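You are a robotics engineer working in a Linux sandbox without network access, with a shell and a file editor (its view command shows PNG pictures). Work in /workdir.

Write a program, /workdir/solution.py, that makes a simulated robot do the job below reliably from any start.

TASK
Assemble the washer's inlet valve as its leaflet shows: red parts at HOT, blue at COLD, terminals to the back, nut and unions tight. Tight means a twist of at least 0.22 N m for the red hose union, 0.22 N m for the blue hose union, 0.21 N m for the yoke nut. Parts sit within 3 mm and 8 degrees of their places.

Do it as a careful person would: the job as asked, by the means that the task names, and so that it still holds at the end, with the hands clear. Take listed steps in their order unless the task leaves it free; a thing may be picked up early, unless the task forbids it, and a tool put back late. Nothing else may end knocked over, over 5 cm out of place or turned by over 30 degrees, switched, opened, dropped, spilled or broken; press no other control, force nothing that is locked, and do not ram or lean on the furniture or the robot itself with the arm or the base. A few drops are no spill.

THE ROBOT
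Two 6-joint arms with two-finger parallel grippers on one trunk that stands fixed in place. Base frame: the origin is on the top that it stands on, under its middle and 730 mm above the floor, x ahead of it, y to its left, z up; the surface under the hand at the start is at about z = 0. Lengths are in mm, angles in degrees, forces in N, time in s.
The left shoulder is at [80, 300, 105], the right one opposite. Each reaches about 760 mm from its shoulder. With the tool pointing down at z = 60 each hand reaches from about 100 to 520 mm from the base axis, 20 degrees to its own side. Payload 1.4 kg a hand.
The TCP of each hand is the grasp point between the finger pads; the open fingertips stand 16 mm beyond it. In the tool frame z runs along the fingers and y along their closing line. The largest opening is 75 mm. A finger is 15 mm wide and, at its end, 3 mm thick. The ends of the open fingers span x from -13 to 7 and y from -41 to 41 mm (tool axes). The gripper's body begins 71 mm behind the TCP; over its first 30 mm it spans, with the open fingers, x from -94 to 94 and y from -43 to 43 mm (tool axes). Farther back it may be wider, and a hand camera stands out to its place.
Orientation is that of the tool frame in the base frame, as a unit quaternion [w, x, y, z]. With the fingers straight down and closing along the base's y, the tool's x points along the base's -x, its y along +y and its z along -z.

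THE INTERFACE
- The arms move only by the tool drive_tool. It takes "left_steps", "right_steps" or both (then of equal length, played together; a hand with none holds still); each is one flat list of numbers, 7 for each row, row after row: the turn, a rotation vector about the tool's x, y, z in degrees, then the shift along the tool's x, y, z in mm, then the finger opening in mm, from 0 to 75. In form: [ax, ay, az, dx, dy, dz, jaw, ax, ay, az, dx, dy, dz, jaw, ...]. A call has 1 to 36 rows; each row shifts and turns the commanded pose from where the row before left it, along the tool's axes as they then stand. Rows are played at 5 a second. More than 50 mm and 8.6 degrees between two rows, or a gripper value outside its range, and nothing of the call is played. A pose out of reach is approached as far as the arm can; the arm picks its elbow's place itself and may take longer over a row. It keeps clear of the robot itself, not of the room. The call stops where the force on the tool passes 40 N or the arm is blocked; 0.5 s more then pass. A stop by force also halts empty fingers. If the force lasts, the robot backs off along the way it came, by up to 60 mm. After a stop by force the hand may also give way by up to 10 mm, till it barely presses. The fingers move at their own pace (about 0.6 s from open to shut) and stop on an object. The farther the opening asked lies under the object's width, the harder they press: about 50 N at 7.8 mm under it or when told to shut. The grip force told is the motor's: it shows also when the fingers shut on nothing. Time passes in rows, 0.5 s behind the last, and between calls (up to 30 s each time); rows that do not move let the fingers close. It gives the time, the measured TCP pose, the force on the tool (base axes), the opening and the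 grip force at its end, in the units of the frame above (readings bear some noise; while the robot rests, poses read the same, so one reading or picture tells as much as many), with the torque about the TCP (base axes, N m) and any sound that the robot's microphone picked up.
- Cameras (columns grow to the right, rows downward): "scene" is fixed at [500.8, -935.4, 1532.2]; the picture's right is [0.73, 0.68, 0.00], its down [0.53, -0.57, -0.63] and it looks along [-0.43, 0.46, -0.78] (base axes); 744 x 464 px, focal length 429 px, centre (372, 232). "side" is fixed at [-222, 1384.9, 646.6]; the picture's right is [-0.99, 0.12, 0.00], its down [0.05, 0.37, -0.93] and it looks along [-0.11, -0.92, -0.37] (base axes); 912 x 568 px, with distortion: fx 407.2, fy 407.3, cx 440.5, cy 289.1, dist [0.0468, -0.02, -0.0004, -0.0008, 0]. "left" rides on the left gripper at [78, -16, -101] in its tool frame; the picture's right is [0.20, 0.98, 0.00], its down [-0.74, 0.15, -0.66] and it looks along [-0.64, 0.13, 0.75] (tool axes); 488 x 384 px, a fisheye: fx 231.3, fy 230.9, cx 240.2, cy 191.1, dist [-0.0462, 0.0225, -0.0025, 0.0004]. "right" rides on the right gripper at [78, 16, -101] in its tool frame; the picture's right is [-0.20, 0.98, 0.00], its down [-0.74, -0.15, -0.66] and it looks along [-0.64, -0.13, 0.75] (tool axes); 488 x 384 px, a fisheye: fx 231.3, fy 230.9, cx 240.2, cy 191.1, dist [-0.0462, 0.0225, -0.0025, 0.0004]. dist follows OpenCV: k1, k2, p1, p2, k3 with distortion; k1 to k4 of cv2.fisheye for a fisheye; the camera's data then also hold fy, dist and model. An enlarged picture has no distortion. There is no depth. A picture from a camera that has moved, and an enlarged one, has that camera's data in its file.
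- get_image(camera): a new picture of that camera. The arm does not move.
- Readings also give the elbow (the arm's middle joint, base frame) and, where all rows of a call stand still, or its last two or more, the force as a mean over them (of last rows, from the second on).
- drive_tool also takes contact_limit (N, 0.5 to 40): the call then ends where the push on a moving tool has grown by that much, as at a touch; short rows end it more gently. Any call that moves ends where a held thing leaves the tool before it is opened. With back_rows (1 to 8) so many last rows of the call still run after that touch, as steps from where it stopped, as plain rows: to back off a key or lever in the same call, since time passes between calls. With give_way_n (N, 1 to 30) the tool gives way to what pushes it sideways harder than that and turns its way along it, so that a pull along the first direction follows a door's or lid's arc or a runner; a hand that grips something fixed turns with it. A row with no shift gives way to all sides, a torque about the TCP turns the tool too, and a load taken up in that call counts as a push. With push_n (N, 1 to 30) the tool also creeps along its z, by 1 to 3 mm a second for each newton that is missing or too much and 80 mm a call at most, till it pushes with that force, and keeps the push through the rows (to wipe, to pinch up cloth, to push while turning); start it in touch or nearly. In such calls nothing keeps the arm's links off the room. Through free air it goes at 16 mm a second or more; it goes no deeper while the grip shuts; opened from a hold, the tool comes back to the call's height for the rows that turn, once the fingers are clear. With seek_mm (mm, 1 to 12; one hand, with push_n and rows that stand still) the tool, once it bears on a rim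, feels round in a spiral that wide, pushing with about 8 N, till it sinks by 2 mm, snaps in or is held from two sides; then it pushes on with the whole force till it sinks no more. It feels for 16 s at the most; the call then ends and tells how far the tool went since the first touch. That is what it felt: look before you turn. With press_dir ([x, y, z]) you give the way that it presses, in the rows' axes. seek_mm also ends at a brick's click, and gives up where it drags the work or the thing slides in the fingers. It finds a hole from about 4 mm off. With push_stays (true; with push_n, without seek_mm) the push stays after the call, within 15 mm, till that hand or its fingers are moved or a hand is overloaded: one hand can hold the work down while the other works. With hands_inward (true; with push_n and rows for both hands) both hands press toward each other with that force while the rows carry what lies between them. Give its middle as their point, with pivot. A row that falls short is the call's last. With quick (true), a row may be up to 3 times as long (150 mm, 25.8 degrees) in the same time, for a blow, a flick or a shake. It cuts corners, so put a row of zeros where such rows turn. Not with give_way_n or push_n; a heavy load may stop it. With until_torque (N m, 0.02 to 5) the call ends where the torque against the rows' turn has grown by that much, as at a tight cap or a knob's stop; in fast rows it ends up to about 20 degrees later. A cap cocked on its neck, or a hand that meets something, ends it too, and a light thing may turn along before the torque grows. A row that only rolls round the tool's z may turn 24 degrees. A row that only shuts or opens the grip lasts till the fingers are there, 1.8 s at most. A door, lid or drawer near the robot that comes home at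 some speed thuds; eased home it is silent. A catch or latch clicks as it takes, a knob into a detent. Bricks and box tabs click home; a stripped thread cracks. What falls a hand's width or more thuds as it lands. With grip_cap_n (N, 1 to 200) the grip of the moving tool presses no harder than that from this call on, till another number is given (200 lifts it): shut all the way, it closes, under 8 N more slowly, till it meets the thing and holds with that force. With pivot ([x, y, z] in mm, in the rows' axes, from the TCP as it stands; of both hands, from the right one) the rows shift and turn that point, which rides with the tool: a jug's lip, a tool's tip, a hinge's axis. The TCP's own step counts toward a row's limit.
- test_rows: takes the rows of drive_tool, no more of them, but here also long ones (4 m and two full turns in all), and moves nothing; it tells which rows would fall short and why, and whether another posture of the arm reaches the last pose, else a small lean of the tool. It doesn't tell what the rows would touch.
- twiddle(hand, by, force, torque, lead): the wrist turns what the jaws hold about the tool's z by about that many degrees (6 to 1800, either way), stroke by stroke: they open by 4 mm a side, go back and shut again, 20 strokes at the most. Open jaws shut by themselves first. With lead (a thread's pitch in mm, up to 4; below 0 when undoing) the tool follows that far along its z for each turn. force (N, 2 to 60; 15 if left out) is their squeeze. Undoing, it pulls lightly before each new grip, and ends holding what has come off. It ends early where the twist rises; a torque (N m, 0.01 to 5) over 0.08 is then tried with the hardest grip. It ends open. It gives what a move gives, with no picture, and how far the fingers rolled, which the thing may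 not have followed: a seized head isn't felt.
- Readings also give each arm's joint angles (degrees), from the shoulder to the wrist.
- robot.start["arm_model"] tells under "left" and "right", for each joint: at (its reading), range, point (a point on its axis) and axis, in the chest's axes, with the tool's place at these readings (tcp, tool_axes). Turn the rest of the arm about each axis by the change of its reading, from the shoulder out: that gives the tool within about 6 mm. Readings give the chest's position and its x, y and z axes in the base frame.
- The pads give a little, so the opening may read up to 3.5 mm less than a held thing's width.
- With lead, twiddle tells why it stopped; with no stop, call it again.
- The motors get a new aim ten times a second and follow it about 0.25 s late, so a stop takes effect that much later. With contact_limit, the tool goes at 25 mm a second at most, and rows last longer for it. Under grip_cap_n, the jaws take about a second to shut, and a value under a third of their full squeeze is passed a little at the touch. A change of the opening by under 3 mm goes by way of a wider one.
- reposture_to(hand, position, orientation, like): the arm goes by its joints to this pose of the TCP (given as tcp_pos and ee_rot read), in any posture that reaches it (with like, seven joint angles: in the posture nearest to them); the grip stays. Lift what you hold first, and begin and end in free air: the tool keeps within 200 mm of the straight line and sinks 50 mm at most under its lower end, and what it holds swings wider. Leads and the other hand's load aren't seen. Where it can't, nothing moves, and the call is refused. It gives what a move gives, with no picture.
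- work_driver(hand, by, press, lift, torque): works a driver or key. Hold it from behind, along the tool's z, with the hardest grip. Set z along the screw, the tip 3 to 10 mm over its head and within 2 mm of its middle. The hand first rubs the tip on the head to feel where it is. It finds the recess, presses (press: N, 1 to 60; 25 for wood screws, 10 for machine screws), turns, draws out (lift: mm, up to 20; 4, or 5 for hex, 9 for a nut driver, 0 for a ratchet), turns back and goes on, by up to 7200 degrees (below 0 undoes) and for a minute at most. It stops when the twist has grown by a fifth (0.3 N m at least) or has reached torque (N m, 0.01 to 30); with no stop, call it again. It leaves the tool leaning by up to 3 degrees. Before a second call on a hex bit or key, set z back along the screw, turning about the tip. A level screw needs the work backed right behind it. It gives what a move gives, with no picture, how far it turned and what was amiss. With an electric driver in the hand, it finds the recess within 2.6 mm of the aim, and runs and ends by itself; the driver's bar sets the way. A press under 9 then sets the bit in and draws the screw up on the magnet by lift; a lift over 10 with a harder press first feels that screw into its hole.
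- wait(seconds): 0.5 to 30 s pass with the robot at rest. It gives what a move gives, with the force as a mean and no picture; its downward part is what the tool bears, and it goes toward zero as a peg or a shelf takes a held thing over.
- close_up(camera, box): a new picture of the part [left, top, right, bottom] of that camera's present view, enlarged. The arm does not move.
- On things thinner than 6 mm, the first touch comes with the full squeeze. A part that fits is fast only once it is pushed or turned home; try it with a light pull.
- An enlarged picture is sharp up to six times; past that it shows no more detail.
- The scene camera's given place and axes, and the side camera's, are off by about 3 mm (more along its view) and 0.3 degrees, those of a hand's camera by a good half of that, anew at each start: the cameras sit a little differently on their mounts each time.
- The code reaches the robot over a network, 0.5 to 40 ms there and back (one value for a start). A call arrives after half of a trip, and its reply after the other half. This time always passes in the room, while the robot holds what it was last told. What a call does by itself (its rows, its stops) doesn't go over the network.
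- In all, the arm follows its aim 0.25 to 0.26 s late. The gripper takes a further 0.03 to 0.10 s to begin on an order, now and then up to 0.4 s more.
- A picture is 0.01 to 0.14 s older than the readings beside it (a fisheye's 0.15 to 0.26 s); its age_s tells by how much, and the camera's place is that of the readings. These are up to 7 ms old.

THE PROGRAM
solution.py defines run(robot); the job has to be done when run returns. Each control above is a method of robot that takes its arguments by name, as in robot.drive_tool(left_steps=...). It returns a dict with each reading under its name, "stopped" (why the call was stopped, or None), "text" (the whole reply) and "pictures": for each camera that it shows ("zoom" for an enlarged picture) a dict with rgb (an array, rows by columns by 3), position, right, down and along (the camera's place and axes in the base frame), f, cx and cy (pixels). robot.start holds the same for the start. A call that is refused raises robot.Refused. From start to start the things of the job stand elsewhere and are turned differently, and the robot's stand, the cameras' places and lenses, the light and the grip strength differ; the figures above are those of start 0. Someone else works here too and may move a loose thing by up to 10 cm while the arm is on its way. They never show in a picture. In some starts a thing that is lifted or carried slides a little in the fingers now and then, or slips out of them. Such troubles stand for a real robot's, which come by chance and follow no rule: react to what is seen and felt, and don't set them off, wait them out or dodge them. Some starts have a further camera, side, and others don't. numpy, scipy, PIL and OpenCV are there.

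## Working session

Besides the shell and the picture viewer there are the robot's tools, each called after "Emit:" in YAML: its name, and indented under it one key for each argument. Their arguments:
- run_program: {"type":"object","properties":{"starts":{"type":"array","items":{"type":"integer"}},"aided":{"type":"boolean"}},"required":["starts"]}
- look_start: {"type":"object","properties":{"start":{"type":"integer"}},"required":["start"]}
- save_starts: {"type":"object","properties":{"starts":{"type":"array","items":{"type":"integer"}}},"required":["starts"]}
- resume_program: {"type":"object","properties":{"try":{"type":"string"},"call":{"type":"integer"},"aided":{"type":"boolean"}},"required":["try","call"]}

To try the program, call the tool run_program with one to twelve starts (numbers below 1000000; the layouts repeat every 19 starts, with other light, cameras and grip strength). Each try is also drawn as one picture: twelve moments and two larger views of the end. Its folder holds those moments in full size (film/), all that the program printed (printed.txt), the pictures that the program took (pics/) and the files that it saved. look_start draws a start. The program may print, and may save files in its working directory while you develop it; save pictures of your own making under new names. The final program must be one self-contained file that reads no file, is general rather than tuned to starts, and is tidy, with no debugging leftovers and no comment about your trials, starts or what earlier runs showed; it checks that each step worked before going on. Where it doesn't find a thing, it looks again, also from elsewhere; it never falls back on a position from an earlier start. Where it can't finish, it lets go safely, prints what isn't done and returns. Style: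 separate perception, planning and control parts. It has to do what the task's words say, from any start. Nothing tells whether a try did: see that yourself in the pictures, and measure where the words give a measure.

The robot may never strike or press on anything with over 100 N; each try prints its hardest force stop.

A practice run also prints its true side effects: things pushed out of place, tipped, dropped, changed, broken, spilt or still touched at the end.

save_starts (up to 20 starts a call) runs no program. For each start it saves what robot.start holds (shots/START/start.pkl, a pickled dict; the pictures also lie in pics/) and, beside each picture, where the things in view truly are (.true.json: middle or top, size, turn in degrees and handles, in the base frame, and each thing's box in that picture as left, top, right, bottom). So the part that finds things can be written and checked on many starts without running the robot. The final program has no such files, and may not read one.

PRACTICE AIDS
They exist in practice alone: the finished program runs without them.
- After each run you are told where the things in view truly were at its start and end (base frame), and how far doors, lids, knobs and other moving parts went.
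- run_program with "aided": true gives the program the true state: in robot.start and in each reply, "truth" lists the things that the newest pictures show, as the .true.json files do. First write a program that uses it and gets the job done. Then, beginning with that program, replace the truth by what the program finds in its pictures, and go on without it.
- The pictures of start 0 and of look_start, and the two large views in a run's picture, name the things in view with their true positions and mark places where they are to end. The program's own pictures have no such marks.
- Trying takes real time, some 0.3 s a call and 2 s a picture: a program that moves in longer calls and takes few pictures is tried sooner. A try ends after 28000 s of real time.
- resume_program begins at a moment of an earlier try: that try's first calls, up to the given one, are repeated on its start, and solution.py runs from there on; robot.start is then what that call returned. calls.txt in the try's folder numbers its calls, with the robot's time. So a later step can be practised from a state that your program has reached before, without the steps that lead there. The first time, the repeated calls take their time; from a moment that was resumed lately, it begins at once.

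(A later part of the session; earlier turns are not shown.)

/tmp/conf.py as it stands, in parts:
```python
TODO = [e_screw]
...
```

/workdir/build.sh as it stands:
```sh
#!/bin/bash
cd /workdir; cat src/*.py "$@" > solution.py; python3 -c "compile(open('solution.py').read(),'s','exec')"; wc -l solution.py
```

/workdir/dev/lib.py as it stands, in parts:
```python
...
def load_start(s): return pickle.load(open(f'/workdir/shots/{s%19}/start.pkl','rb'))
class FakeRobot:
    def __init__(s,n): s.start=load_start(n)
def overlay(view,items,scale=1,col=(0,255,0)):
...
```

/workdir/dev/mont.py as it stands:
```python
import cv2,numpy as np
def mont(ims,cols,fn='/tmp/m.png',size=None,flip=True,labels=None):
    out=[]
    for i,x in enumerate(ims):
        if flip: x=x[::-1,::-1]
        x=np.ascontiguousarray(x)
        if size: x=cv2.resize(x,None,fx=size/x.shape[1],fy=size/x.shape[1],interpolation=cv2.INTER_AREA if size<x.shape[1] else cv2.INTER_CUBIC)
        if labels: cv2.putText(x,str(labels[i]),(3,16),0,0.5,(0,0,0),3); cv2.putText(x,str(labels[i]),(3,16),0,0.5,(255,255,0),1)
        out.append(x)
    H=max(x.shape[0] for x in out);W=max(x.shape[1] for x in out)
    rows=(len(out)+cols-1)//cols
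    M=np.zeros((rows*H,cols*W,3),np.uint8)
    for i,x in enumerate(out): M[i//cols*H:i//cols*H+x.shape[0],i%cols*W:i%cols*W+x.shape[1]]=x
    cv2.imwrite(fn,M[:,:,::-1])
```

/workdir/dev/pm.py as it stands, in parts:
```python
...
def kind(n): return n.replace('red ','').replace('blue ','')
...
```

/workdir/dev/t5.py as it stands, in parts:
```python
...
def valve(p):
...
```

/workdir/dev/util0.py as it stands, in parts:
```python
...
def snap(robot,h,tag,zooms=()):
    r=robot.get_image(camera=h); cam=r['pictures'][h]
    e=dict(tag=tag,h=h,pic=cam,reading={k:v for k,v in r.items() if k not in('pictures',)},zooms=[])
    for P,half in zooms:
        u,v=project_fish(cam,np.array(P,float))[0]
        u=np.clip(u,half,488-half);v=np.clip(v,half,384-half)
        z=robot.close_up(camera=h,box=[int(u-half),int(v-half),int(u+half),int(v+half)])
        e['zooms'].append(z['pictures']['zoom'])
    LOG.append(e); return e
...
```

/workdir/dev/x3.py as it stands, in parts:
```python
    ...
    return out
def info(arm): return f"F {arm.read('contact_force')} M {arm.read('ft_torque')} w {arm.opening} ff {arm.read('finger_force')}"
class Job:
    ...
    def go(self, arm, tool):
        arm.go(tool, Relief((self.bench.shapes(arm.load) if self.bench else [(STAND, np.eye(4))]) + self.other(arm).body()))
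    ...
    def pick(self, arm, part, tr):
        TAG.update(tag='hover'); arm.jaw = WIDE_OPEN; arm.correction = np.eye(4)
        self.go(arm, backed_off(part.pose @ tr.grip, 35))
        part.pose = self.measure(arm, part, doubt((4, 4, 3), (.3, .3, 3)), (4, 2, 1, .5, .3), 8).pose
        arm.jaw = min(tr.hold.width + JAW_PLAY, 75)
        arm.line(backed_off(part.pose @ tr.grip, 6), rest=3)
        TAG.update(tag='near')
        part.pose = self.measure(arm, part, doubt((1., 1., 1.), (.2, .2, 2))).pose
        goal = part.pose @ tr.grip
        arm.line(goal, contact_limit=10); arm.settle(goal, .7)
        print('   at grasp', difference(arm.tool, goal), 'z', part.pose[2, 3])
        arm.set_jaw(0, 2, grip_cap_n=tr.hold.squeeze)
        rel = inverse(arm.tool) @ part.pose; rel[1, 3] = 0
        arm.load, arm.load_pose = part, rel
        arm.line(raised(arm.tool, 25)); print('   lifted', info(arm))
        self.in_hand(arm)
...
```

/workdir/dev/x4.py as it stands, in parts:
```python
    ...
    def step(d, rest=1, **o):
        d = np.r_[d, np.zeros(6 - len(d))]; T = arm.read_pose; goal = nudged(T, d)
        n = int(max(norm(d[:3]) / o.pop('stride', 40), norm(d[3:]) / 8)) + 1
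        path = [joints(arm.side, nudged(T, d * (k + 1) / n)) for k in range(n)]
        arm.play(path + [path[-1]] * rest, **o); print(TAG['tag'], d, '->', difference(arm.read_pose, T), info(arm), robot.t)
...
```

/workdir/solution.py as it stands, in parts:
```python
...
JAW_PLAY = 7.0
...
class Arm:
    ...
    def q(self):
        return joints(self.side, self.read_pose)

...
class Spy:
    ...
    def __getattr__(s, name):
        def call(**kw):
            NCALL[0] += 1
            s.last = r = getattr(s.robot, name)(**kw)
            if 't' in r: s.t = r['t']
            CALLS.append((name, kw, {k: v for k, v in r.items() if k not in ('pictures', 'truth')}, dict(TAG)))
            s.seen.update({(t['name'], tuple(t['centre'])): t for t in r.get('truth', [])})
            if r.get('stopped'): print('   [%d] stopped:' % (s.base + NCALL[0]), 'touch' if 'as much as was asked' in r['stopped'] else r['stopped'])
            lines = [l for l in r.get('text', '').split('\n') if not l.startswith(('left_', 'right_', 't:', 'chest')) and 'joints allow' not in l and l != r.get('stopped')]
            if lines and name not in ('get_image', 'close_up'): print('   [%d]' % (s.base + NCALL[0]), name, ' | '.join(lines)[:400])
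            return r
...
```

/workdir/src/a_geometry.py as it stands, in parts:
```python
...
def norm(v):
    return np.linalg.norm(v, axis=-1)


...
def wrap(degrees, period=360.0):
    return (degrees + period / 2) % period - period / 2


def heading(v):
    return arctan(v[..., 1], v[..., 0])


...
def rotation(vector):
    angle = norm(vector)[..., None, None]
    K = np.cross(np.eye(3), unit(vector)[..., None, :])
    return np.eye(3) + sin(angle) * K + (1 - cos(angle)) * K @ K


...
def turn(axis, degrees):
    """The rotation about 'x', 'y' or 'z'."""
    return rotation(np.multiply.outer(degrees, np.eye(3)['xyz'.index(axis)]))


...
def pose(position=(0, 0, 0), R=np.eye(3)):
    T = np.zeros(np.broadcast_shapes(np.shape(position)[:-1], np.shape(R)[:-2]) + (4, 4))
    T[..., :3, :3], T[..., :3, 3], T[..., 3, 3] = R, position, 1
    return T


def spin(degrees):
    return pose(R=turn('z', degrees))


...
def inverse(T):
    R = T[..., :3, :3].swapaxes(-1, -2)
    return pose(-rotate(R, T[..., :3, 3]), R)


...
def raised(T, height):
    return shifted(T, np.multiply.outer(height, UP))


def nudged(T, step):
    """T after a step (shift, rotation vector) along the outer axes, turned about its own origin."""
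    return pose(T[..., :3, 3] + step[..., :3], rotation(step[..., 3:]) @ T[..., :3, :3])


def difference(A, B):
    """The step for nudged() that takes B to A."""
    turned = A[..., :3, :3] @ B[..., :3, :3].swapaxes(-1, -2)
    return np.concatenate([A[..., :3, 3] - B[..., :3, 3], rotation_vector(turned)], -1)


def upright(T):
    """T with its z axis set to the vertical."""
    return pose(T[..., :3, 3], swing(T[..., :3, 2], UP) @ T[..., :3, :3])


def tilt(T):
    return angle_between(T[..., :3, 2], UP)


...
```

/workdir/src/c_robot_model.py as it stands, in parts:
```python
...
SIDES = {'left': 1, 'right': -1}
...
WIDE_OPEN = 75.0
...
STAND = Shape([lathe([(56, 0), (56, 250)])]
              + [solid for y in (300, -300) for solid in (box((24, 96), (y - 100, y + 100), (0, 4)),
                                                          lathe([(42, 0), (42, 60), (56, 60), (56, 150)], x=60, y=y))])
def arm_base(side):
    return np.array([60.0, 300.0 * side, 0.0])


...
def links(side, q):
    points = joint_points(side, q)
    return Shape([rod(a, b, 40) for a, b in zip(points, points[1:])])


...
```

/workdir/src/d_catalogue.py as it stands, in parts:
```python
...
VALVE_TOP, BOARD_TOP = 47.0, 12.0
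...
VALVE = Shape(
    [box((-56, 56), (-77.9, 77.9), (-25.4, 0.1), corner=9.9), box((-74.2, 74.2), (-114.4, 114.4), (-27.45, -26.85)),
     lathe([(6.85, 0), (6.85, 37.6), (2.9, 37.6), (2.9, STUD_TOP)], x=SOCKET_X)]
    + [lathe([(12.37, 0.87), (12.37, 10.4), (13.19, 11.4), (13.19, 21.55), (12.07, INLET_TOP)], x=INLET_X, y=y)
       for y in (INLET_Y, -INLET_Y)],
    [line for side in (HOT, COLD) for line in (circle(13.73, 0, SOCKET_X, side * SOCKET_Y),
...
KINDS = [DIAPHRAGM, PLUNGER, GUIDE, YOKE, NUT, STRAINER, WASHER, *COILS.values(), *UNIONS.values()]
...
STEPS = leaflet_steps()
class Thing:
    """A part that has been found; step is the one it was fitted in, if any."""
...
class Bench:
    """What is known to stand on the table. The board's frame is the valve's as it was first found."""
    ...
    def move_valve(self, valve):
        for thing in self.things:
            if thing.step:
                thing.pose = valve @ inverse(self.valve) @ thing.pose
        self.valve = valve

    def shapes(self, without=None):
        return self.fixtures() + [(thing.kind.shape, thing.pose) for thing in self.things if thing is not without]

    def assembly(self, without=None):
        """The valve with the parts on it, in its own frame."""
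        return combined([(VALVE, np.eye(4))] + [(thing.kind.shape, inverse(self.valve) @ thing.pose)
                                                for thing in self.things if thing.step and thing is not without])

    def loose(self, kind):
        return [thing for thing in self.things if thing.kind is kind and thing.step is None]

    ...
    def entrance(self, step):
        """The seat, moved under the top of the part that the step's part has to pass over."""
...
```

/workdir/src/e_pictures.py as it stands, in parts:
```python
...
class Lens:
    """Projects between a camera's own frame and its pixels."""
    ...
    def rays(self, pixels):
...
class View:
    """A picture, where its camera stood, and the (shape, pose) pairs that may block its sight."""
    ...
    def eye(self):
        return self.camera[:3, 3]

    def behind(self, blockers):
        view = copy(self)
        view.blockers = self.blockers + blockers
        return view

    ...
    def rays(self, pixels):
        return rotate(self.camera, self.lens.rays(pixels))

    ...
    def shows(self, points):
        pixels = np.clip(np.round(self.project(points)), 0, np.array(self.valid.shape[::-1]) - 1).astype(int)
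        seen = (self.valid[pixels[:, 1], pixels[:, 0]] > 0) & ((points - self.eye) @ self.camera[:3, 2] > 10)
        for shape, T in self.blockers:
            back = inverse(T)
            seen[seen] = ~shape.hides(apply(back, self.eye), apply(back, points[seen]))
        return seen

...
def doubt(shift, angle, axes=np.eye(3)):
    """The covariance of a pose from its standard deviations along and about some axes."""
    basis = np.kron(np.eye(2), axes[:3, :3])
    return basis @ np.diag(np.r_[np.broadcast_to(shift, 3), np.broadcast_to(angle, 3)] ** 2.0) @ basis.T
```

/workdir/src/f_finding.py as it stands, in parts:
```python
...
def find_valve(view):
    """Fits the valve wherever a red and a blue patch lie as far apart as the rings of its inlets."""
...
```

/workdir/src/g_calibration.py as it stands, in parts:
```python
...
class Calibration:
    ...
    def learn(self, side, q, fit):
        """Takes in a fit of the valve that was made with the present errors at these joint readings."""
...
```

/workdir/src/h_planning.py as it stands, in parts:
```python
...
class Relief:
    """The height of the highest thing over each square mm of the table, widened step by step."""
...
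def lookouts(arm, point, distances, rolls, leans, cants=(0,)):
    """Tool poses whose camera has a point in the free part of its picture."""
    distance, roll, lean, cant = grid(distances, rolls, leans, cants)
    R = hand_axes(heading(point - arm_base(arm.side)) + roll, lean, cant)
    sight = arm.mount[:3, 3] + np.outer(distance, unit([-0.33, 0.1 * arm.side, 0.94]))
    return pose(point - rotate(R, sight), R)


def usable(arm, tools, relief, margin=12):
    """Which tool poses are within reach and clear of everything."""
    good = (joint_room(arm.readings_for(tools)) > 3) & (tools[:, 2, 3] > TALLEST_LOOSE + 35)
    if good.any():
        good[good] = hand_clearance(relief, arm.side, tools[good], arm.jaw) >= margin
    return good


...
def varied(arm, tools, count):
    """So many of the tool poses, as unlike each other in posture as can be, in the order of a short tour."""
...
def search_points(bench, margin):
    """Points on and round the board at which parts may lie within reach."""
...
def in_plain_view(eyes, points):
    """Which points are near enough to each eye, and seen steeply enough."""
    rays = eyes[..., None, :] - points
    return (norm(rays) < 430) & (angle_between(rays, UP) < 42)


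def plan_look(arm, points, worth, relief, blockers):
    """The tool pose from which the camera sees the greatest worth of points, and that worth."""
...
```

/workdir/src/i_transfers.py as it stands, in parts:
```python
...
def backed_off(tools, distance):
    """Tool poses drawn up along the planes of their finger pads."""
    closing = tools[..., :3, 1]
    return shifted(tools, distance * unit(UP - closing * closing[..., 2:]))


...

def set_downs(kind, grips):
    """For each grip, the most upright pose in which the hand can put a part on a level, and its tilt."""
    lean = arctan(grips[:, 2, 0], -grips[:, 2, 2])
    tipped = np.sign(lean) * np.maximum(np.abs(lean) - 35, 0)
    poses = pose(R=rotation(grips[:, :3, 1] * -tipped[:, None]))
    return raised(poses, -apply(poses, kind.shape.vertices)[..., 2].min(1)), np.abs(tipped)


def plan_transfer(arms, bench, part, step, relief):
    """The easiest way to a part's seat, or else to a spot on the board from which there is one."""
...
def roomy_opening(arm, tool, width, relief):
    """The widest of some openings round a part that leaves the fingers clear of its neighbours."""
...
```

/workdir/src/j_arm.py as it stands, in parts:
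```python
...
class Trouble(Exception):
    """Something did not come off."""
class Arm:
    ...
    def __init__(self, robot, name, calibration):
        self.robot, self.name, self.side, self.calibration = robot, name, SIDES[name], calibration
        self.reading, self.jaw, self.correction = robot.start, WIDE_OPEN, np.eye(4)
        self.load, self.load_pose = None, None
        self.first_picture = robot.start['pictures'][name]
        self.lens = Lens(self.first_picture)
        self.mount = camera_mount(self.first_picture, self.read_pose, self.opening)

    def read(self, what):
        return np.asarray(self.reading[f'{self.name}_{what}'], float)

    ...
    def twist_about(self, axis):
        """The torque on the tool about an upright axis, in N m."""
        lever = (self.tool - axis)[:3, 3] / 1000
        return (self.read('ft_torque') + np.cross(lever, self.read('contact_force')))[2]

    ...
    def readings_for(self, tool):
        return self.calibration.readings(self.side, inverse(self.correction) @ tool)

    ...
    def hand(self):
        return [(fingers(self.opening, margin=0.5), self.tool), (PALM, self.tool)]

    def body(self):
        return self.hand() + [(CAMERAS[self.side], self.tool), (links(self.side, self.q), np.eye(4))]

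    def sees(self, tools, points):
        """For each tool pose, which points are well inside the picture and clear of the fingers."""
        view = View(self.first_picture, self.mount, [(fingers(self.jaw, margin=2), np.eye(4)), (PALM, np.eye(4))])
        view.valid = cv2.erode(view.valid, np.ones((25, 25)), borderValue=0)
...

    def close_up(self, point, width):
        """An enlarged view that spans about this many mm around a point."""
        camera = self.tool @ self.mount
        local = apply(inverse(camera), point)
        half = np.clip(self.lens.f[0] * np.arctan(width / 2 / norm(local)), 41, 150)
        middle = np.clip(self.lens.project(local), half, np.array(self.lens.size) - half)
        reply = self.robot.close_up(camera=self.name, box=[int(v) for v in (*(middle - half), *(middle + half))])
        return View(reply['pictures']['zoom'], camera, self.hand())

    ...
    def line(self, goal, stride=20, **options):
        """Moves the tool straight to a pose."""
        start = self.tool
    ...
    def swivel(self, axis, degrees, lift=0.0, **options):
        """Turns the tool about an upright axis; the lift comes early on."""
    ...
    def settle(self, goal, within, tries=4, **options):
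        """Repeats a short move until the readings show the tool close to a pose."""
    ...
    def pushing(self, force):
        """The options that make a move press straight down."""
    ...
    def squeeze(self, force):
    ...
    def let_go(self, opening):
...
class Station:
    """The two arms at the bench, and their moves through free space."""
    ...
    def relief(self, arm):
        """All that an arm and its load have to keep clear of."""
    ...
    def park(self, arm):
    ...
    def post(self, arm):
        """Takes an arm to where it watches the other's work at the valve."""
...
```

```bash
cd /workdir; cat > src/k_scout.py <<'P'
# =============================================================================
# Control: looking for things and at them
# =============================================================================

SURE = 0.4


class Scout:
    """Takes the cameras to where they are needed, and keeps the bench up to date with what they see."""

    def __init__(self, station):
        self.station = station

    @property
    def bench(self):
        return self.station.bench

    def get_bearings(self):
        """Finds the valve with each arm, and learns that arm's errors from views in many postures."""
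        station, calibration = self.station, self.station.calibration
        for arm in station.arms:
            fit = self.seek_valve(arm)
            calibration.learn(arm.side, arm.q, fit)
            station.bench = Bench(calibration.valve)
            tools = lookouts(arm, calibration.valve[:3, 3], [200, 240, 290], [-70, -35, 0, 35, 70], [0, 12, 25], [-20, 0, 20])
            for tool in varied(arm, tools[usable(arm, tools, station.relief(arm), 18) & (tools[:, 2, 3] > 135)], 7):
                station.go(arm, tool)
                view = arm.close_up(calibration.valve[:3, 3], 230)
                fit = best_fit(VALVE, calibration.valve, [view], doubt(5, 1.5), (8, 4, 2, 1, 0.6), 12, 0.6)
                if fit.score > 0.5:
                    calibration.learn(arm.side, arm.q, fit)
            station.bench = Bench(calibration.valve)
            station.park(arm)

    def seek_valve(self, arm):
        middle = self.bench.valve[:3, 3] if self.bench else np.array([380.0, 0.0, VALVE_TOP])
        for x, y in ((0, 0), (0, 80), (0, -80), (-60, 40), (-60, -40), (0, 170), (0, -170), (-120, 100), (-120, -100)):
            point = middle + [x, y, 0]
            tools = lookouts(arm, point, [330, 290], [0], [12, 24])
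            for tool in tools[usable(arm, tools, self.station.relief(arm))][:1]:
                self.station.go(arm, tool)
                fit = find_valve(arm.close_up(point, 360))
                if fit:
                    return fit
        raise Trouble('the valve is not to be found')

    def survey(self, points, enough=lambda: False):
        """Looks at all the points that can be seen, or till there is enough."""
        station, worth = self.station, np.ones(len(points))
        for arm in sorted(station.arms, key=lambda arm: -arm.side * points[:, 1].mean()):
            other = station.other(arm)
            own = norm(points - arm_base(arm.side)) < norm(points - arm_base(other.side)) + 30
            if worth @ own < 1 or enough():
                continue
            station.park(other)
            arm.jaw, arm.correction = 10.0, np.eye(4)
            for _ in range(10):
                tool, gain = plan_look(arm, points[own], worth[own], station.relief(arm), self.high_things(arm))
                if gain < 1.2 or enough():
                    break
                station.go(arm, tool)
                self.look_round(arm, points, worth, own)

    def high_things(self, arm):
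        return self.station.other(arm).body() + [(STAND, np.eye(4)), (self.bench.assembly(), self.bench.valve)]

    def look_round(self, arm, points, worth, own):
        """Examines enlarged views of the points that are in sight, and takes the worth off them."""
        blockers = self.high_things(arm) + [(links(arm.side, arm.q), np.eye(4))]
        camera = arm.tool @ arm.mount
        sighted = in_plain_view(camera[:3, 3], points) & arm.sees(arm.tool[None], points)[0]
        wanted = sighted & own & View(arm.first_picture, camera, blockers).shows(points) & (worth > 0)
        while wanted.sum() > 1:
            near = norm(points[wanted, None] - points[wanted]) < 110
            middle = points[wanted][near[near.sum(1).argmax()]].mean(0)
            view = arm.close_up(middle, 260).behind(blockers)
            self.examine(arm, view)
            seen = sighted & np.all([view.shows(points + [*shift, 0]) for shift in 12 * np.r_[np.eye(2), -np.eye(2)]], 0)
            worth[wanted & (norm(points - middle) < 110)] *= 0.3
            worth[seen] = 0
            wanted &= ~seen & (norm(points - middle) >= 110)

    def examine(self, arm, view):
        """Enters the parts that a view shows and that were not known."""

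    def measure(self, arm, part, covariance, reaches=(2, 1, 0.5, 0.3), tries=1):
        """Sets a part's pose right by a close view. Tells whether it was there."""
        view = arm.close_up(part.middle, part.kind.shape.radius * 2.4 + 25).behind(self.bench.shapes(without=part))
        fit = best_fit(part.kind.shape, part.pose, [view], covariance / 4, reaches, tries, 0.6)
        if fit.score > SURE:
            part.pose = fit.pose
        return fit.score > SURE

    def anchored_view(self, arm, part, width):
        """A close view of a part at the valve, after setting the arm right by what it sees of the valve."""
        station, bench = self.station, self.bench
        view = arm.close_up(part.middle, max(width, part.kind.shape.radius * 2.4)).behind(station.other(arm).body())
        around = view.behind([(part.kind.shape, part.pose)])
        fit = best_fit(bench.assembly(part), bench.valve, [around], doubt(0.75, 0.15), (3, 1.5, 0.8, 0.5), 1, 0)
        if fit.score < SURE:
            wider = best_fit(bench.assembly(part), bench.valve, [around], doubt((5, 5, 1), (0.2, 0.2, 3)), (6, 3, 1.5, 0.8, 0.5), 12, 0.55)
            fit = wider if wider.score > SURE else fit
        off = difference(fit.pose, bench.valve)
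        if station.watcher is arm and (norm(off[:2]) > 1.5 or abs(off[5]) > 0.8):
            bench.move_valve(nudged(bench.valve, off * [1, 1, 0, 0, 0, 1]))
        correction = bench.valve @ inverse(fit.pose)
        arm.correction, view.camera = correction @ arm.correction, correction @ view.camera
        return view

    def measure_at_valve(self, worker, part, covariance, tries=1):
        """Sets a part's pose right by a view from each hand. Tells whether it was there."""
        station, watcher = self.station, self.station.other(worker)
        station.post(watcher)
        views = [self.anchored_view(watcher, part, 150), self.anchored_view(worker, part, 110)]
        station.watcher = watcher
        for view in views:
            view.blockers = worker.body() + watcher.body() + [(self.bench.assembly(part), self.bench.valve)]
        if worker.load is part:
            part.pose = worker.tool @ worker.load_pose
        fit = best_fit(part.kind.shape, part.pose, views, covariance / 4, (2, 1, 0.5, 0.3), tries, 0.55)
        if fit.score > SURE:
            part.pose = fit.pose
            if worker.load is part:
                worker.load_pose = inverse(worker.tool) @ part.pose
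        return fit.score > SURE


P
cat > src/l_hands.py <<'P'
# =============================================================================
# Control: picking, fitting and screwing
# =============================================================================

INSERT_FORCE = 15.0


class Hands:
    def __init__(self, station, scout):
        self.station, self.scout = station, scout

    @property
    def bench(self):
        return self.station.bench

    def pick(self, part, transfer):
        arm, hold, grip = transfer[:3]
        station, scout = self.station, self.scout
        arm.jaw, arm.correction = WIDE_OPEN, np.eye(4)
        station.go(arm, backed_off(part.pose @ grip, 35))
        if not scout.measure(arm, part, doubt((4, 4, 3), (0.5, 0.5, 3)), (4, 2, 1, 0.5, 0.3), 8):
            raise Trouble('it is not where it was')
        arm.jaw = roomy_opening(arm, part.pose @ grip, hold.width, Relief(self.bench.shapes(without=part)))
        arm.line(backed_off(part.pose @ grip, 7), stride=12, rest=3)
        if not scout.measure(arm, part, doubt(1, (0.3, 0.3, 2))):
            raise Trouble('it is not where it was')
        arm.line(part.pose @ grip, contact_limit=12)
        arm.settle(part.pose @ grip, 0.8, contact_limit=12)
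        arm.squeeze(hold.squeeze)
        slid = difference(inverse(arm.tool) @ part.pose, inverse(grip)) * [1, 0, 1, 0, 1, 0]
        arm.load, arm.load_pose = part, nudged(inverse(grip), slid)
        if arm.line(backed_off(arm.tool, 25)) or not hold.width - 5 < arm.opening < hold.width + 3:
            raise Trouble('the grip failed')
        self.check_load(arm)

    def check_load(self, arm):
        part = arm.load
        if not self.scout.measure(arm, part, doubt((0.4, 0.2, 0.4), (0.5, 1, 0.5), arm.tool), (1, 0.5, 0.3)):
            raise Trouble('it is not in the hand as it should be')
        arm.load_pose = inverse(arm.tool) @ part.pose

    def set_down(self, arm, goal):
        """Puts the part in the hand on the board at about this pose."""
        self.station.go(arm, raised(goal @ inverse(arm.load_pose), 10))
        self.check_load(arm)
        tool = goal @ inverse(arm.load_pose)
        arm.line(raised(tool, -6), stride=3, contact_limit=7)
        arm.load.pose = upright(goal)
        arm.let_go(arm.opening + 12)
        arm.line(raised(arm.tool, 35))

    def aim(self, arm, seat):
        """The tool pose that puts the part in the hand on a seat, turned no more than it has to be."""
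        spun, period = heading((inverse(seat) @ upright(arm.load.pose))[:3, 0]), arm.load.kind.period
        return seat @ spin(spun if period < 90 else spun - wrap(spun, period)) @ inverse(arm.load_pose)

    def insert(self, step, transfer):
        """Brings the part in the hand down onto its seat, or onto its thread."""
        arm, part = transfer.arm, transfer.arm.load
        self.station.go(arm, raised(transfer.goal @ inverse(arm.load_pose), step.entry + 10))
        home = step.drop + 2 if not step.twist else 8.5
        level = step.entry
        for attempt in range(6):
            if not self.scout.measure_at_valve(arm, part, doubt(1.5, 1.5), 4):
                raise Trouble('it is not in the hand as it should be')
            goal = self.aim(arm, self.bench.entrance(step))
            if attempt:
                if difference(arm.tool, goal)[2] < home:
                    return
                arm.line(raised(goal, level + 9))
            for height in (6, 4, 2.2, 0.8):
                arm.line(raised(goal, level + height))
                if norm(difference(arm.tool, goal)[:2]) < 0.4:
                    break
            arm.line(raised(goal, step.drop or -6), stride=4, contact_limit=min(INSERT_FORCE, transfer.hold.squeeze * 2))
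            level = difference(arm.tool, goal)[2]
            if level < home - 0.5:
                return
        raise Trouble('it does not go in')

    def withdraw(self, step, transfer):
        arm = transfer.arm
        arm.let_go(transfer.hold.width + JAW_PLAY + 3)
        arm.line(raised(arm.tool, step.entry - step.drop + 10))

    def screw(self, step, transfer):
        """Turns the part in the hand down its thread, stroke by stroke, until it is tight."""
        arm, part, stroke = transfer.arm, transfer.arm.load, transfer.stroke
        start = heading((inverse(self.bench.seat(step)) @ transfer.goal)[:3, 0])
        height = difference(part.pose, self.bench.seat(step))[2]
        for number in range(int(12 / step.pitch * 360 / stroke)):
            if self.turn_down(arm, step, stroke):
                return
            height -= step.pitch * stroke / 360
            arm.let_go(transfer.hold.width + STROKE_PLAY)
            seat = self.bench.seat(step)
            arm.swivel(seat, (start - heading((inverse(seat) @ part.pose)[:3, 0])) % 360, lift=6, until_torque=0.3)
            part.pose = raised(seat @ spin(start), height)
            if number % 3 == 0:
                self.scout.measure_at_valve(arm, part, doubt((0.5, 0.5, 1.5), (1, 1, 6)), 4)
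                seat = self.bench.seat(step)
                height = difference(part.pose, seat)[2]
            arm.settle(raised(seat @ spin(start), height) @ transfer.grip, 1.0)
            arm.squeeze(transfer.hold.squeeze)
            arm.load, arm.load_pose = part, inverse(transfer.grip)
        raise Trouble('it does not get tight')

    def turn_down(self, arm, step, stroke):
        """One clockwise stroke. Tells whether it made the part tight."""
        seat, start = self.bench.seat(step), arm.tool

        def left():
            return stroke - (20 - difference(arm.tool, start)[5]) % 360 + 20

        while left() > 4:
            arm.swivel(seat, -left(), rest=0, until_torque=0.2, **arm.pushing(4))
            while left() > 4:
                arm.swivel(seat, -2.5, rest=2, **arm.pushing(8))
                if arm.twist_about(seat) > step.twist * TIGHTNESS:
                    return True
                if arm.twist_about(seat) < 0.13:
                    break
        return False


TIGHTNESS = 2.0

P
cat > dev/tail_log.py <<'P'


# ---- development only ----
import pickle, time, traceback
np.set_printoptions(precision=2, suppress=True, linewidth=170)
LOG, NCALL, CALLS, STACK, T0 = [], [0], [], ['-'], time.time()
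say, OUT = print, open('out.txt', 'w')
def print(*a): say(*a, file=OUT, flush=True)
class Spy:
    def __init__(s, robot):
        s.robot, s.start, s.Refused, s.base, s.t = robot, robot.start, robot.Refused, 0, 0
        s.truth = robot.start.get('truth', []); SPY.append(s)
    def __getattr__(s, name):
        def call(**kw):
            NCALL[0] += 1
            s.last = r = getattr(s.robot, name)(**kw)
            if 't' in r: s.t = r['t']
            if 'pictures' in r and r['pictures']: s.truth = r.get('truth', [])
            if r.get('stopped'): print('      [%d] stopped:' % (s.base + NCALL[0]), 'touch' if 'as much as was asked' in r['stopped'] else r['stopped'][:110])
            lines = [l for l in r.get('text', '').split('\n') if not l.startswith(('left_', 'right_', 't:', 'chest')) and 'joints allow' not in l and l != r.get('stopped')]
            if lines and name not in ('get_image', 'close_up'): print('      [%d]' % (s.base + NCALL[0]), name, ' | '.join(lines)[:300])
            return r
        return call
SPY, STATION = [], []
def info(arm): return f"F {arm.read('contact_force')} M {arm.read('ft_torque')} w {arm.opening} ff {arm.read('finger_force')}"
def wrap_method(cls, name, after=None, before=None, tag=False):
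    method = getattr(cls, name)
    def wrapped(self, *a, **k):
        if tag: STACK.append(name)
        try:
            state = before(self, *a, **k) if before else None
            r = method(self, *a, **k)
            if after: after(self, r, state, *a, **k)
            return r
        finally:
            if tag: STACK.pop()
    setattr(cls, name, wrapped)
def _picture(arm, v, _, *a):
    data = dict(list(arm.robot.last['pictures'].values())[0])
    data['rgb'] = cv2.imencode('.png', np.ascontiguousarray(data['rgb']), [cv2.IMWRITE_PNG_COMPRESSION, 1])[1]
    b = STATION[0].bench; o = STATION[0].other(arm)
    LOG.append(dict(tag=STACK[-1], data=data, side=arm.side, q=arm.q, opening=arm.opening, mount=arm.mount, tool=arm.tool, call=NCALL[0], t=arm.robot.t,
                    other=(o.q, o.tool, o.opening), valve=b and b.valve, board=b and b.board, truth=arm.robot.last.get('truth'), args=a, fits=[],
                    things=b and [(t.kind.name, t.pose, t.step and STEPS.index(t.step)) for t in b.things]))
    v.index = len(LOG) - 1
wrap_method(Arm, 'close_up', _picture)
wrap_method(Station, '__init__', lambda s, *a: STATION.append(s))
def _line(arm, r, _, goal, *a, **k):
    if STACK[-1] in ('insert', 'set_down', 'screw') or k.get('contact_limit'): print('     line', STACK[-1], difference(arm.tool, goal), info(arm))
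wrap_method(Arm, 'line', _line)
wrap_method(Arm, 'squeeze', lambda arm, *a: print('     shut', info(arm)))
wrap_method(Arm, 'swivel', lambda arm, r, T, axis, deg, **k: print('     swivel', round(deg, 1), '->', round(difference(arm.tool, T)[5], 1), 'twist', round(arm.twist_about(axis), 2), info(arm), arm.load and difference(arm.load.pose, axis)[:3]), lambda arm, *a, **k: arm.tool)
_best_fit = best_fit
def best_fit(shape, guess, views, *a):
    f = _best_fit(shape, guess, views, *a)
    name = ([k.name for k in KINDS if k.shape is shape] + ['valve'])[0]
    idx = [getattr(v, 'index', -1) for v in views]
    print('    fit', STACK[-1], name, idx, round(f.score, 2), difference(f.pose, guess))
    for v in views:
        if hasattr(v, 'index'): LOG[v.index]['fits'].append((name, f.pose, v.camera, f.score, idx))
    return f
for _n in ('get_bearings', 'survey', 'examine'): wrap_method(Scout, _n, tag=True)
for _n in ('pick', 'check_load', 'set_down', 'insert', 'withdraw', 'screw'): wrap_method(Hands, _n, tag=True)
def clock(): return f'call {NCALL[0]} t {SPY[0].t} real {time.time() - T0:.0f} cpu {time.process_time():.0f} pics {len(LOG)}'
def dump(**more):
    pickle.dump(dict(log=LOG, **more), open('log.pkl', 'wb'))
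P
cat > dev/x5.py <<'P'
SEEN = {}
def kind_named(n): return ([k for k in KINDS if k.name == n] + [None])[0]
def truth_pose(t):
    k=t['name'];R=turn('z',t['yaw']+90) if 'coil' in k else turn('z',t['yaw']+30)
    c=np.array(t['centre'],float)-(R@[7.5,0,0] if k.endswith('coil') else 0);c[2]=t['foot_top_z'][0]
    return pose(c,R)
def examine(self, arm, view):
    STACK.append('zoom')
    for t in list(SPY[0].truth):
        if 'valve' in t['name']: SEEN[t['name']] = t
        P = np.array(t['centre'], float); key = (t['name'], round(P[0] / 10), round(P[1] / 10))
        if kind_named(t['name']) and key not in SEEN and view.shows(P + 12 * np.r_[np.eye(3), -np.eye(3)]).all():
            SEEN[key] = t; arm.close_up(P, 150 if t['name'] == 'coil yoke' else 90); LOG[-1]['thing'] = t
    STACK.pop()
Scout.examine = examine
def true_state(*names):
    print('    TRUE', [(t['name'], t['centre'], t['yaw'], t['tilt'], t['foot_top_z']) for t in SPY[0].truth if t['name'] in names and norm(np.array(t['centre']) - STATION[0].bench.valve[:3, 3]) < 120])
def install(hands, step):
    station, bench, scout = hands.station, hands.bench, hands.scout
    seat = bench.seat(step); parts = [t for t in bench.loose(step.kind) if not t.tilted]
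    if not parts: return print('== skipped', step.name)
    part = min(parts, key=lambda t: norm(t.middle - seat[:3, 3] - [0, step.seat[1, 3] * 5, 0]))
    for k in range(3):
        tr = plan_transfer(station.arms, bench, part, step, Relief(bench.shapes(part))); arm = tr.arm; other = station.other(arm)
        print('==', step.name, arm.name, tr.final, 'lean', round(180 - tilt(tr.grip)), 'stroke', tr.stroke, arm.readings_for(tr.goal @ tr.grip).round(), clock())
        if not tr.final or (part.middle - bench.valve[:3, 3])[1] * other.side > 20: station.park(other)
        else: station.post(other)
        hands.pick(part, tr)
        if tr.final: break
        hands.set_down(arm, tr.goal)
    hands.insert(step, tr); true_state(step.kind.name)
    if step.twist:
        hands.screw(step, tr); STACK.append('probe')
        for k in range(PROBE):
            if k % 2 == 0: other.close_up(part.middle, 150); true_state(step.kind.name, 'valve body')
            arm.swivel(bench.seat(step), -2.5, rest=2, **arm.pushing(8))
            if arm.twist_about(bench.seat(step)) > 1.3: break
        STACK.pop()
    hands.withdraw(step, tr); part.pose = bench.entrance(step) @ spin(heading((inverse(seat) @ part.pose)[:3, 0])); STACK.append('seated')
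    scout.measure_at_valve(arm, part, doubt((1.5, 1.5, 1.5 + step.drop / 4), 3), 8); part.step = step; STACK.pop()
    print('   seated at', difference(part.pose, bench.seat(step))); true_state(step.kind.name, 'valve body')
PROBE = 10
def experiment(robot):
    global INSERT_FORCE
    station = Station(robot); scout = Scout(station); hands = Hands(station, scout)
    scout.get_bearings(); print('bearings', clock()); bench = station.bench
    scout.survey(search_points(bench, 80)); print('survey', clock(), len(SEEN))
    v = SEEN['valve body']; W = bench.valve @ inverse(pose([v['centre'][0] - 3., v['centre'][1], VALVE_TOP]))
    for key, t in SEEN.items():
        if kind_named(t['name']):
            bench.things.append(Thing(kind_named(t['name']), W @ truth_pose(t))); bench.things[-1].tilted = t['tilt'] > 3
    print(len(bench.things)); dump()
    for i in TODO:
        try: install(hands, STEPS[i])
        except Trouble as e:
            print('TROUBLE', e)
            for arm in station.arms:
                if arm.load: arm.let_go(60)
                arm.line(raised(arm.tool, max(0, 140 - arm.tool[2, 3])))
def run(robot):
    try: experiment(Spy(robot))
    except Exception: print(traceback.format_exc())
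    print('end', clock()); dump()
P
cat > dev/sim.py <<'P'
# kinematic stand-in for the robot: catches plain errors in planning code
from lib import *
class Kin:
    Refused=RuntimeError
    def __init__(s,n):
        s.start=load_start(n);s.r={k:v for k,v in s.start.items() if k!='pictures'};s.r['stopped']=None;s.n=0;s.t=0
    def drive_tool(s,**k):
        for h in SIDES:
            if h+'_steps' in k:
                T=pose(np.array(s.r[h+'_tcp_pos']),Rotation.from_quat(np.roll(s.r[h+'_ee_rot'],-1)).as_matrix())
                for row in np.reshape(k[h+'_steps'],(-1,7)):
                    assert norm(row[:3])<=8.6 and norm(row[3:6])<=50,row
                    T=T@pose(row[3:6],rotation(row[:3]));s.t+=.2
                s.r=dict(s.r);s.r[h+'_tcp_pos']=T[:3,3];s.r[h+'_ee_rot']=np.roll(Rotation.from_matrix(T[:3,:3]).as_quat(),1);s.r[h+'_gripper_width']=row[6]
        s.t+=.5;return s.r
    def close_up(s,camera,box):
        s.n+=1;L=Lens(s.start['pictures'][camera]);b=np.array(box,float);m=(b[:2]+b[2:])/2
        P=L.rays(np.array([[b[0],m[1]],[b[2],m[1]],[m[0],b[1]],[m[0],b[3]]]));xy=P[:,:2]/P[:,2:];f=488/np.ptp(xy,axis=0).max();c=244-f*(xy.max(0)+xy.min(0))/2
        return dict(pictures=dict(zoom=dict(rgb=np.zeros((488,488,3),np.uint8),f=f,cx=c[0],cy=c[1])))
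if __name__=='__main__':
  for x,y in((422,120),(372,-80),(422,20)):
    r=Kin(5);st=Station(r);st.bench=Bench(pose([x-3,y,47]));sc=Scout(st)
    for a in st.arms: st.park(a)
    log=[]
    def lr(self,arm,points,worth,own,f=Scout.look_round):
        n=r.n;f(self,arm,points,worth,own);print(arm.name,arm.q.round(),arm.tool[:3,3].round(),r.n-n,(worth>0).sum());log.append((points,worth))
    sc.look_round=lambda *a:lr(sc,*a)
    t=time.time();P=search_points(st.bench,80);sc.survey(P);print(len(P),r.n,r.t,time.time()-t);P,w=log[-1];print(P[w>0,:2].round().astype(int).tolist())
P
cd dev; export OMP_NUM_THREADS=1 OPENBLAS_NUM_THREADS=1; python3 sim.py
```

```text
left [ -3. -17.  96.  71.   6. -70.] [330. 228. 250.] 6 845
left [ 22.  18.  61.  71.   3. -74.] [485. 414. 250.] 3 657
left [-38.  14.  74.  82.   1. -73.] [315.  45. 190.] 4 519
left [ 42. -17.  96.  71.   6. -70.] [302. 440. 250.] 2 465
left [-23.  18.  61.  71.   3. -74.] [441.  80. 250.] 3 414
left [-48. -17.  96.  71.   6. -70.] [200.  58. 250.] 3 378
left [  9.  -4. 100.  54.   4. -73.] [420. 300. 190.] 1 370
left [-34.  21.  65.  85.  -1.  36.] [372. 120. 190.] 1 368
left [ 9. 32. 63. 75. -1. 74.] [485. 414. 130.] 1 366
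left [ 24.   1. 105.  84.   1.  34.] [233. 400. 130.] 1 364
right [ 8. 14. 74. 82. -1. 73.] [ 408. -207.  190.] 4 137
right [ 33. -17.  96.  71.  -6.  70.] [ 258. -102.  250.] 3 67
right [-7. 13. 82. 55. -3. 74.] [ 500. -300.  190.] 1 34
right [ 8. 13. 82. 55. -3. 74.] [ 485. -186.  190.] 1 33
1105 34 40.30000000000001 4.171753883361816
[[494, -80], [374, 40], [394, 40], [414, 40], [434, 40], [454, 40], [474, 40], [354, 60], [394, 60], [494, 60], [354, 80], [374, 80], [494, 80], [354, 100], [494, 100], [354, 120], [434, 120], [494, 120], [354, 140], [494, 140], [354, 160], [374, 160], [494, 160], [354, 180], [394, 180], [494, 180], [374, 200], [394, 200], [414, 200], [434, 200], [454, 200], [474, 200], [594, 580]]
right [-27. -17.  96.  71.  -6.  70.] [ 330. -372.  250.] 4 770
right [ 18. -17.  96.  71.  -6.  70.] [ 302. -160.  250.] 4 604
right [ 48. -17.  96.  71.  -6.  70.] [200. -58. 250.] 3 486
right [23. 18. 61. 71. -3. 74.] [441. -80. 250.] 3 441
right [-22.  18.  61.  71.  -3.  74.] [ 485. -414.  250.] 2 408
right [-54.  -3.  94.  80.  -2.  71.] [ 258. -498.  190.] 1 397
right [ 6. -1. 83. 68. -4. 73.] [ 408. -207.  250.] 2 393
right [36. -1. 83. 68. -4. 73.] [315. -45. 250.] 1 379
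left [ -3. -17.  96.  71.   6. -70.] [330. 228. 250.] 4 133
left [-39.   1. 105.  84.  -1. -34.] [201. 159. 130.] 2 76
left [ -8.  18.  61.  71.   3. -74.] [485. 186. 250.] 2 32
left [ 24.  -3.  94.  80.   2. -71.] [330. 372. 190.] 1 28
left [-18. -17.  96.  71.   6. -70.] [302. 160. 250.] 1 25
left [-33. -17.  96.  71.   6. -70.] [258. 102. 250.] 1 25
1046 31 35.89999999999997 4.175683975219727
[[324, -160], [344, -160], [364, -160], [384, -160], [404, -160], [424, -160], [304, -140], [344, -140], [304, -120], [324, -120], [304, -100], [304, -80], [384, -80], [304, -60], [304, -40], [324, -40], [304, -20], [344, -20], [324, 0], [344, 0], [364, 0], [384, 0], [404, 0], [424, 0], [124, 260]]
left [ -3. -17.  96.  71.   6. -70.] [330. 228. 250.] 5 824
left [ 24.  -1.  83.  68.   4. -73.] [408. 393. 250.] 2 708
left [-33. -17.  96.  71.   6. -70.] [258. 102. 250.] 3 594
left [-23.  18.  61.  71.   3. -74.] [441.  80. 250.] 3 542
left [  6.  32.  63.  75.   1. -74.] [500. 300. 130.] 1 519
left [-52.  14.  74.  82.  -1.  73.] [315.  45. 190.] 2 493
left [  2. -35. 127.  78.  -2.  28.] [176. 331. 130.] 1 488
left [ 8. 13. 82. 55. -3. 74.] [485. 414. 190.] 1 486
left [-37.  18.  61.  71.  -3.  74.] [441.  80. 250.] 1 476
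right [  3. -17.  96.  71.  -6.  70.] [ 330. -228.  250.] 4 196
right [-7. 18. 61. 71. -3. 74.] [ 500. -300.  250.] 3 96
right [ 33. -17.  96.  71.  -6.  70.] [ 258. -102.  250.] 2 41
right [ -4. -32. 104.  79.  -9.  63.] [ 253. -248.  250.] 1 32
right [23. 18. 61. 71. -3. 74.] [441. -80. 250.] 1 26
right [ 49.  21.  65.  85.   1. -36.] [315. -45. 190.] 2 24
1107 32 45.40000000000008 4.751460075378418
[[374, -60], [394, -60], [414, -60], [434, -60], [454, -60], [474, -60], [354, -40], [394, -40], [354, -20], [374, -20], [354, 0], [354, 20], [434, 20], [354, 40], [354, 60], [374, 60], [354, 80], [394, 80], [374, 100], [394, 100], [414, 100], [434, 100], [454, 100], [474, 100]]
```

```bash
cd /workdir && ls && ls src dev runs && wc -l src/* dev/* && cat mk.sh
```

```text
build.sh
dev
mk.sh
old
pics
runs
shots
solution.py
src
start0
dev:
base0.py
bundle.py
eng.py
kin0.py
kin1.py
lib.py
m1.py
mont.py
p1.py
parts0.py
pm.py
show.py
sim.py
t1.py
t2.py
t3.py
t4.py
t5.py
t6.py
t7.py
t8.py
tail_log.py
u1.py
u2.py
u3.py
u4.py
util0.py
x1.py
x2.py
x3.py
x4.py
x5.py

runs:
002_start8
003_start0
004_start0
005_start0
006_start7
007_start8
008_start0
009_start4
010_start12
011_start12
011_start5
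012_start5
013_start5
014_start5
015_start5
016_start12
016_start4
016_start5
017_start5
018_start12
018_start4
018_start5
019_start5
020_start5

src:
a_geometry.py
b_shapes.py
c_robot_model.py
d_catalogue.py
e_pictures.py
f_finding.py
g_calibration.py
h_planning.py
i_transfers.py
j_arm.py
k_scout.py
l_hands.py
   132 src/a_geometry.py
   116 src/b_shapes.py
    85 src/c_robot_model.py
   167 src/d_catalogue.py
   172 src/e_pictures.py
    42 src/f_finding.py
    55 src/g_calibration.py
   164 src/h_planning.py
   118 src/i_transfers.py
   185 src/j_arm.py
   127 src/k_scout.py
   127 src/l_hands.py
    32 dev/base0.py
    39 dev/bundle.py
    72 dev/eng.py
    27 dev/kin0.py
    27 dev/kin1.py
    44 dev/lib.py
    19 dev/m1.py
    14 dev/mont.py
    24 dev/p1.py
    66 dev/parts0.py
    36 dev/pm.py
    14 dev/show.py
    28 dev/sim.py
    20 dev/t1.py
    32 dev/t2.py
    19 dev/t3.py
    33 dev/t4.py
    45 dev/t5.py
    40 dev/t6.py
    26 dev/t7.py
    59 dev/t8.py
    66 dev/tail_log.py
    10 dev/u1.py
    16 dev/u2.py
    48 dev/u3.py
    44 dev/u4.py
    40 dev/util0.py
    74 dev/x1.py
   176 dev/x2.py
   200 dev/x3.py
    37 dev/x4.py
    63 dev/x5.py
  2980 total
#!/bin/bash
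# mk.sh TAIL 'todo' [snapshot file]
cd /workdir; python3 - "$@" <<'P' > /tmp/conf.py
import sys,base64,zlib,pickle
print('TODO =',sys.argv[2])
if len(sys.argv)>3:
    b=open(sys.argv[3],'rb').read();print('SNAP =',repr(base64.b64encode(zlib.compress(b))));print('call',pickle.loads(b)['call'],file=sys.stderr)
P
./build.sh dev/tail_log.py $1 /tmp/conf.py
```

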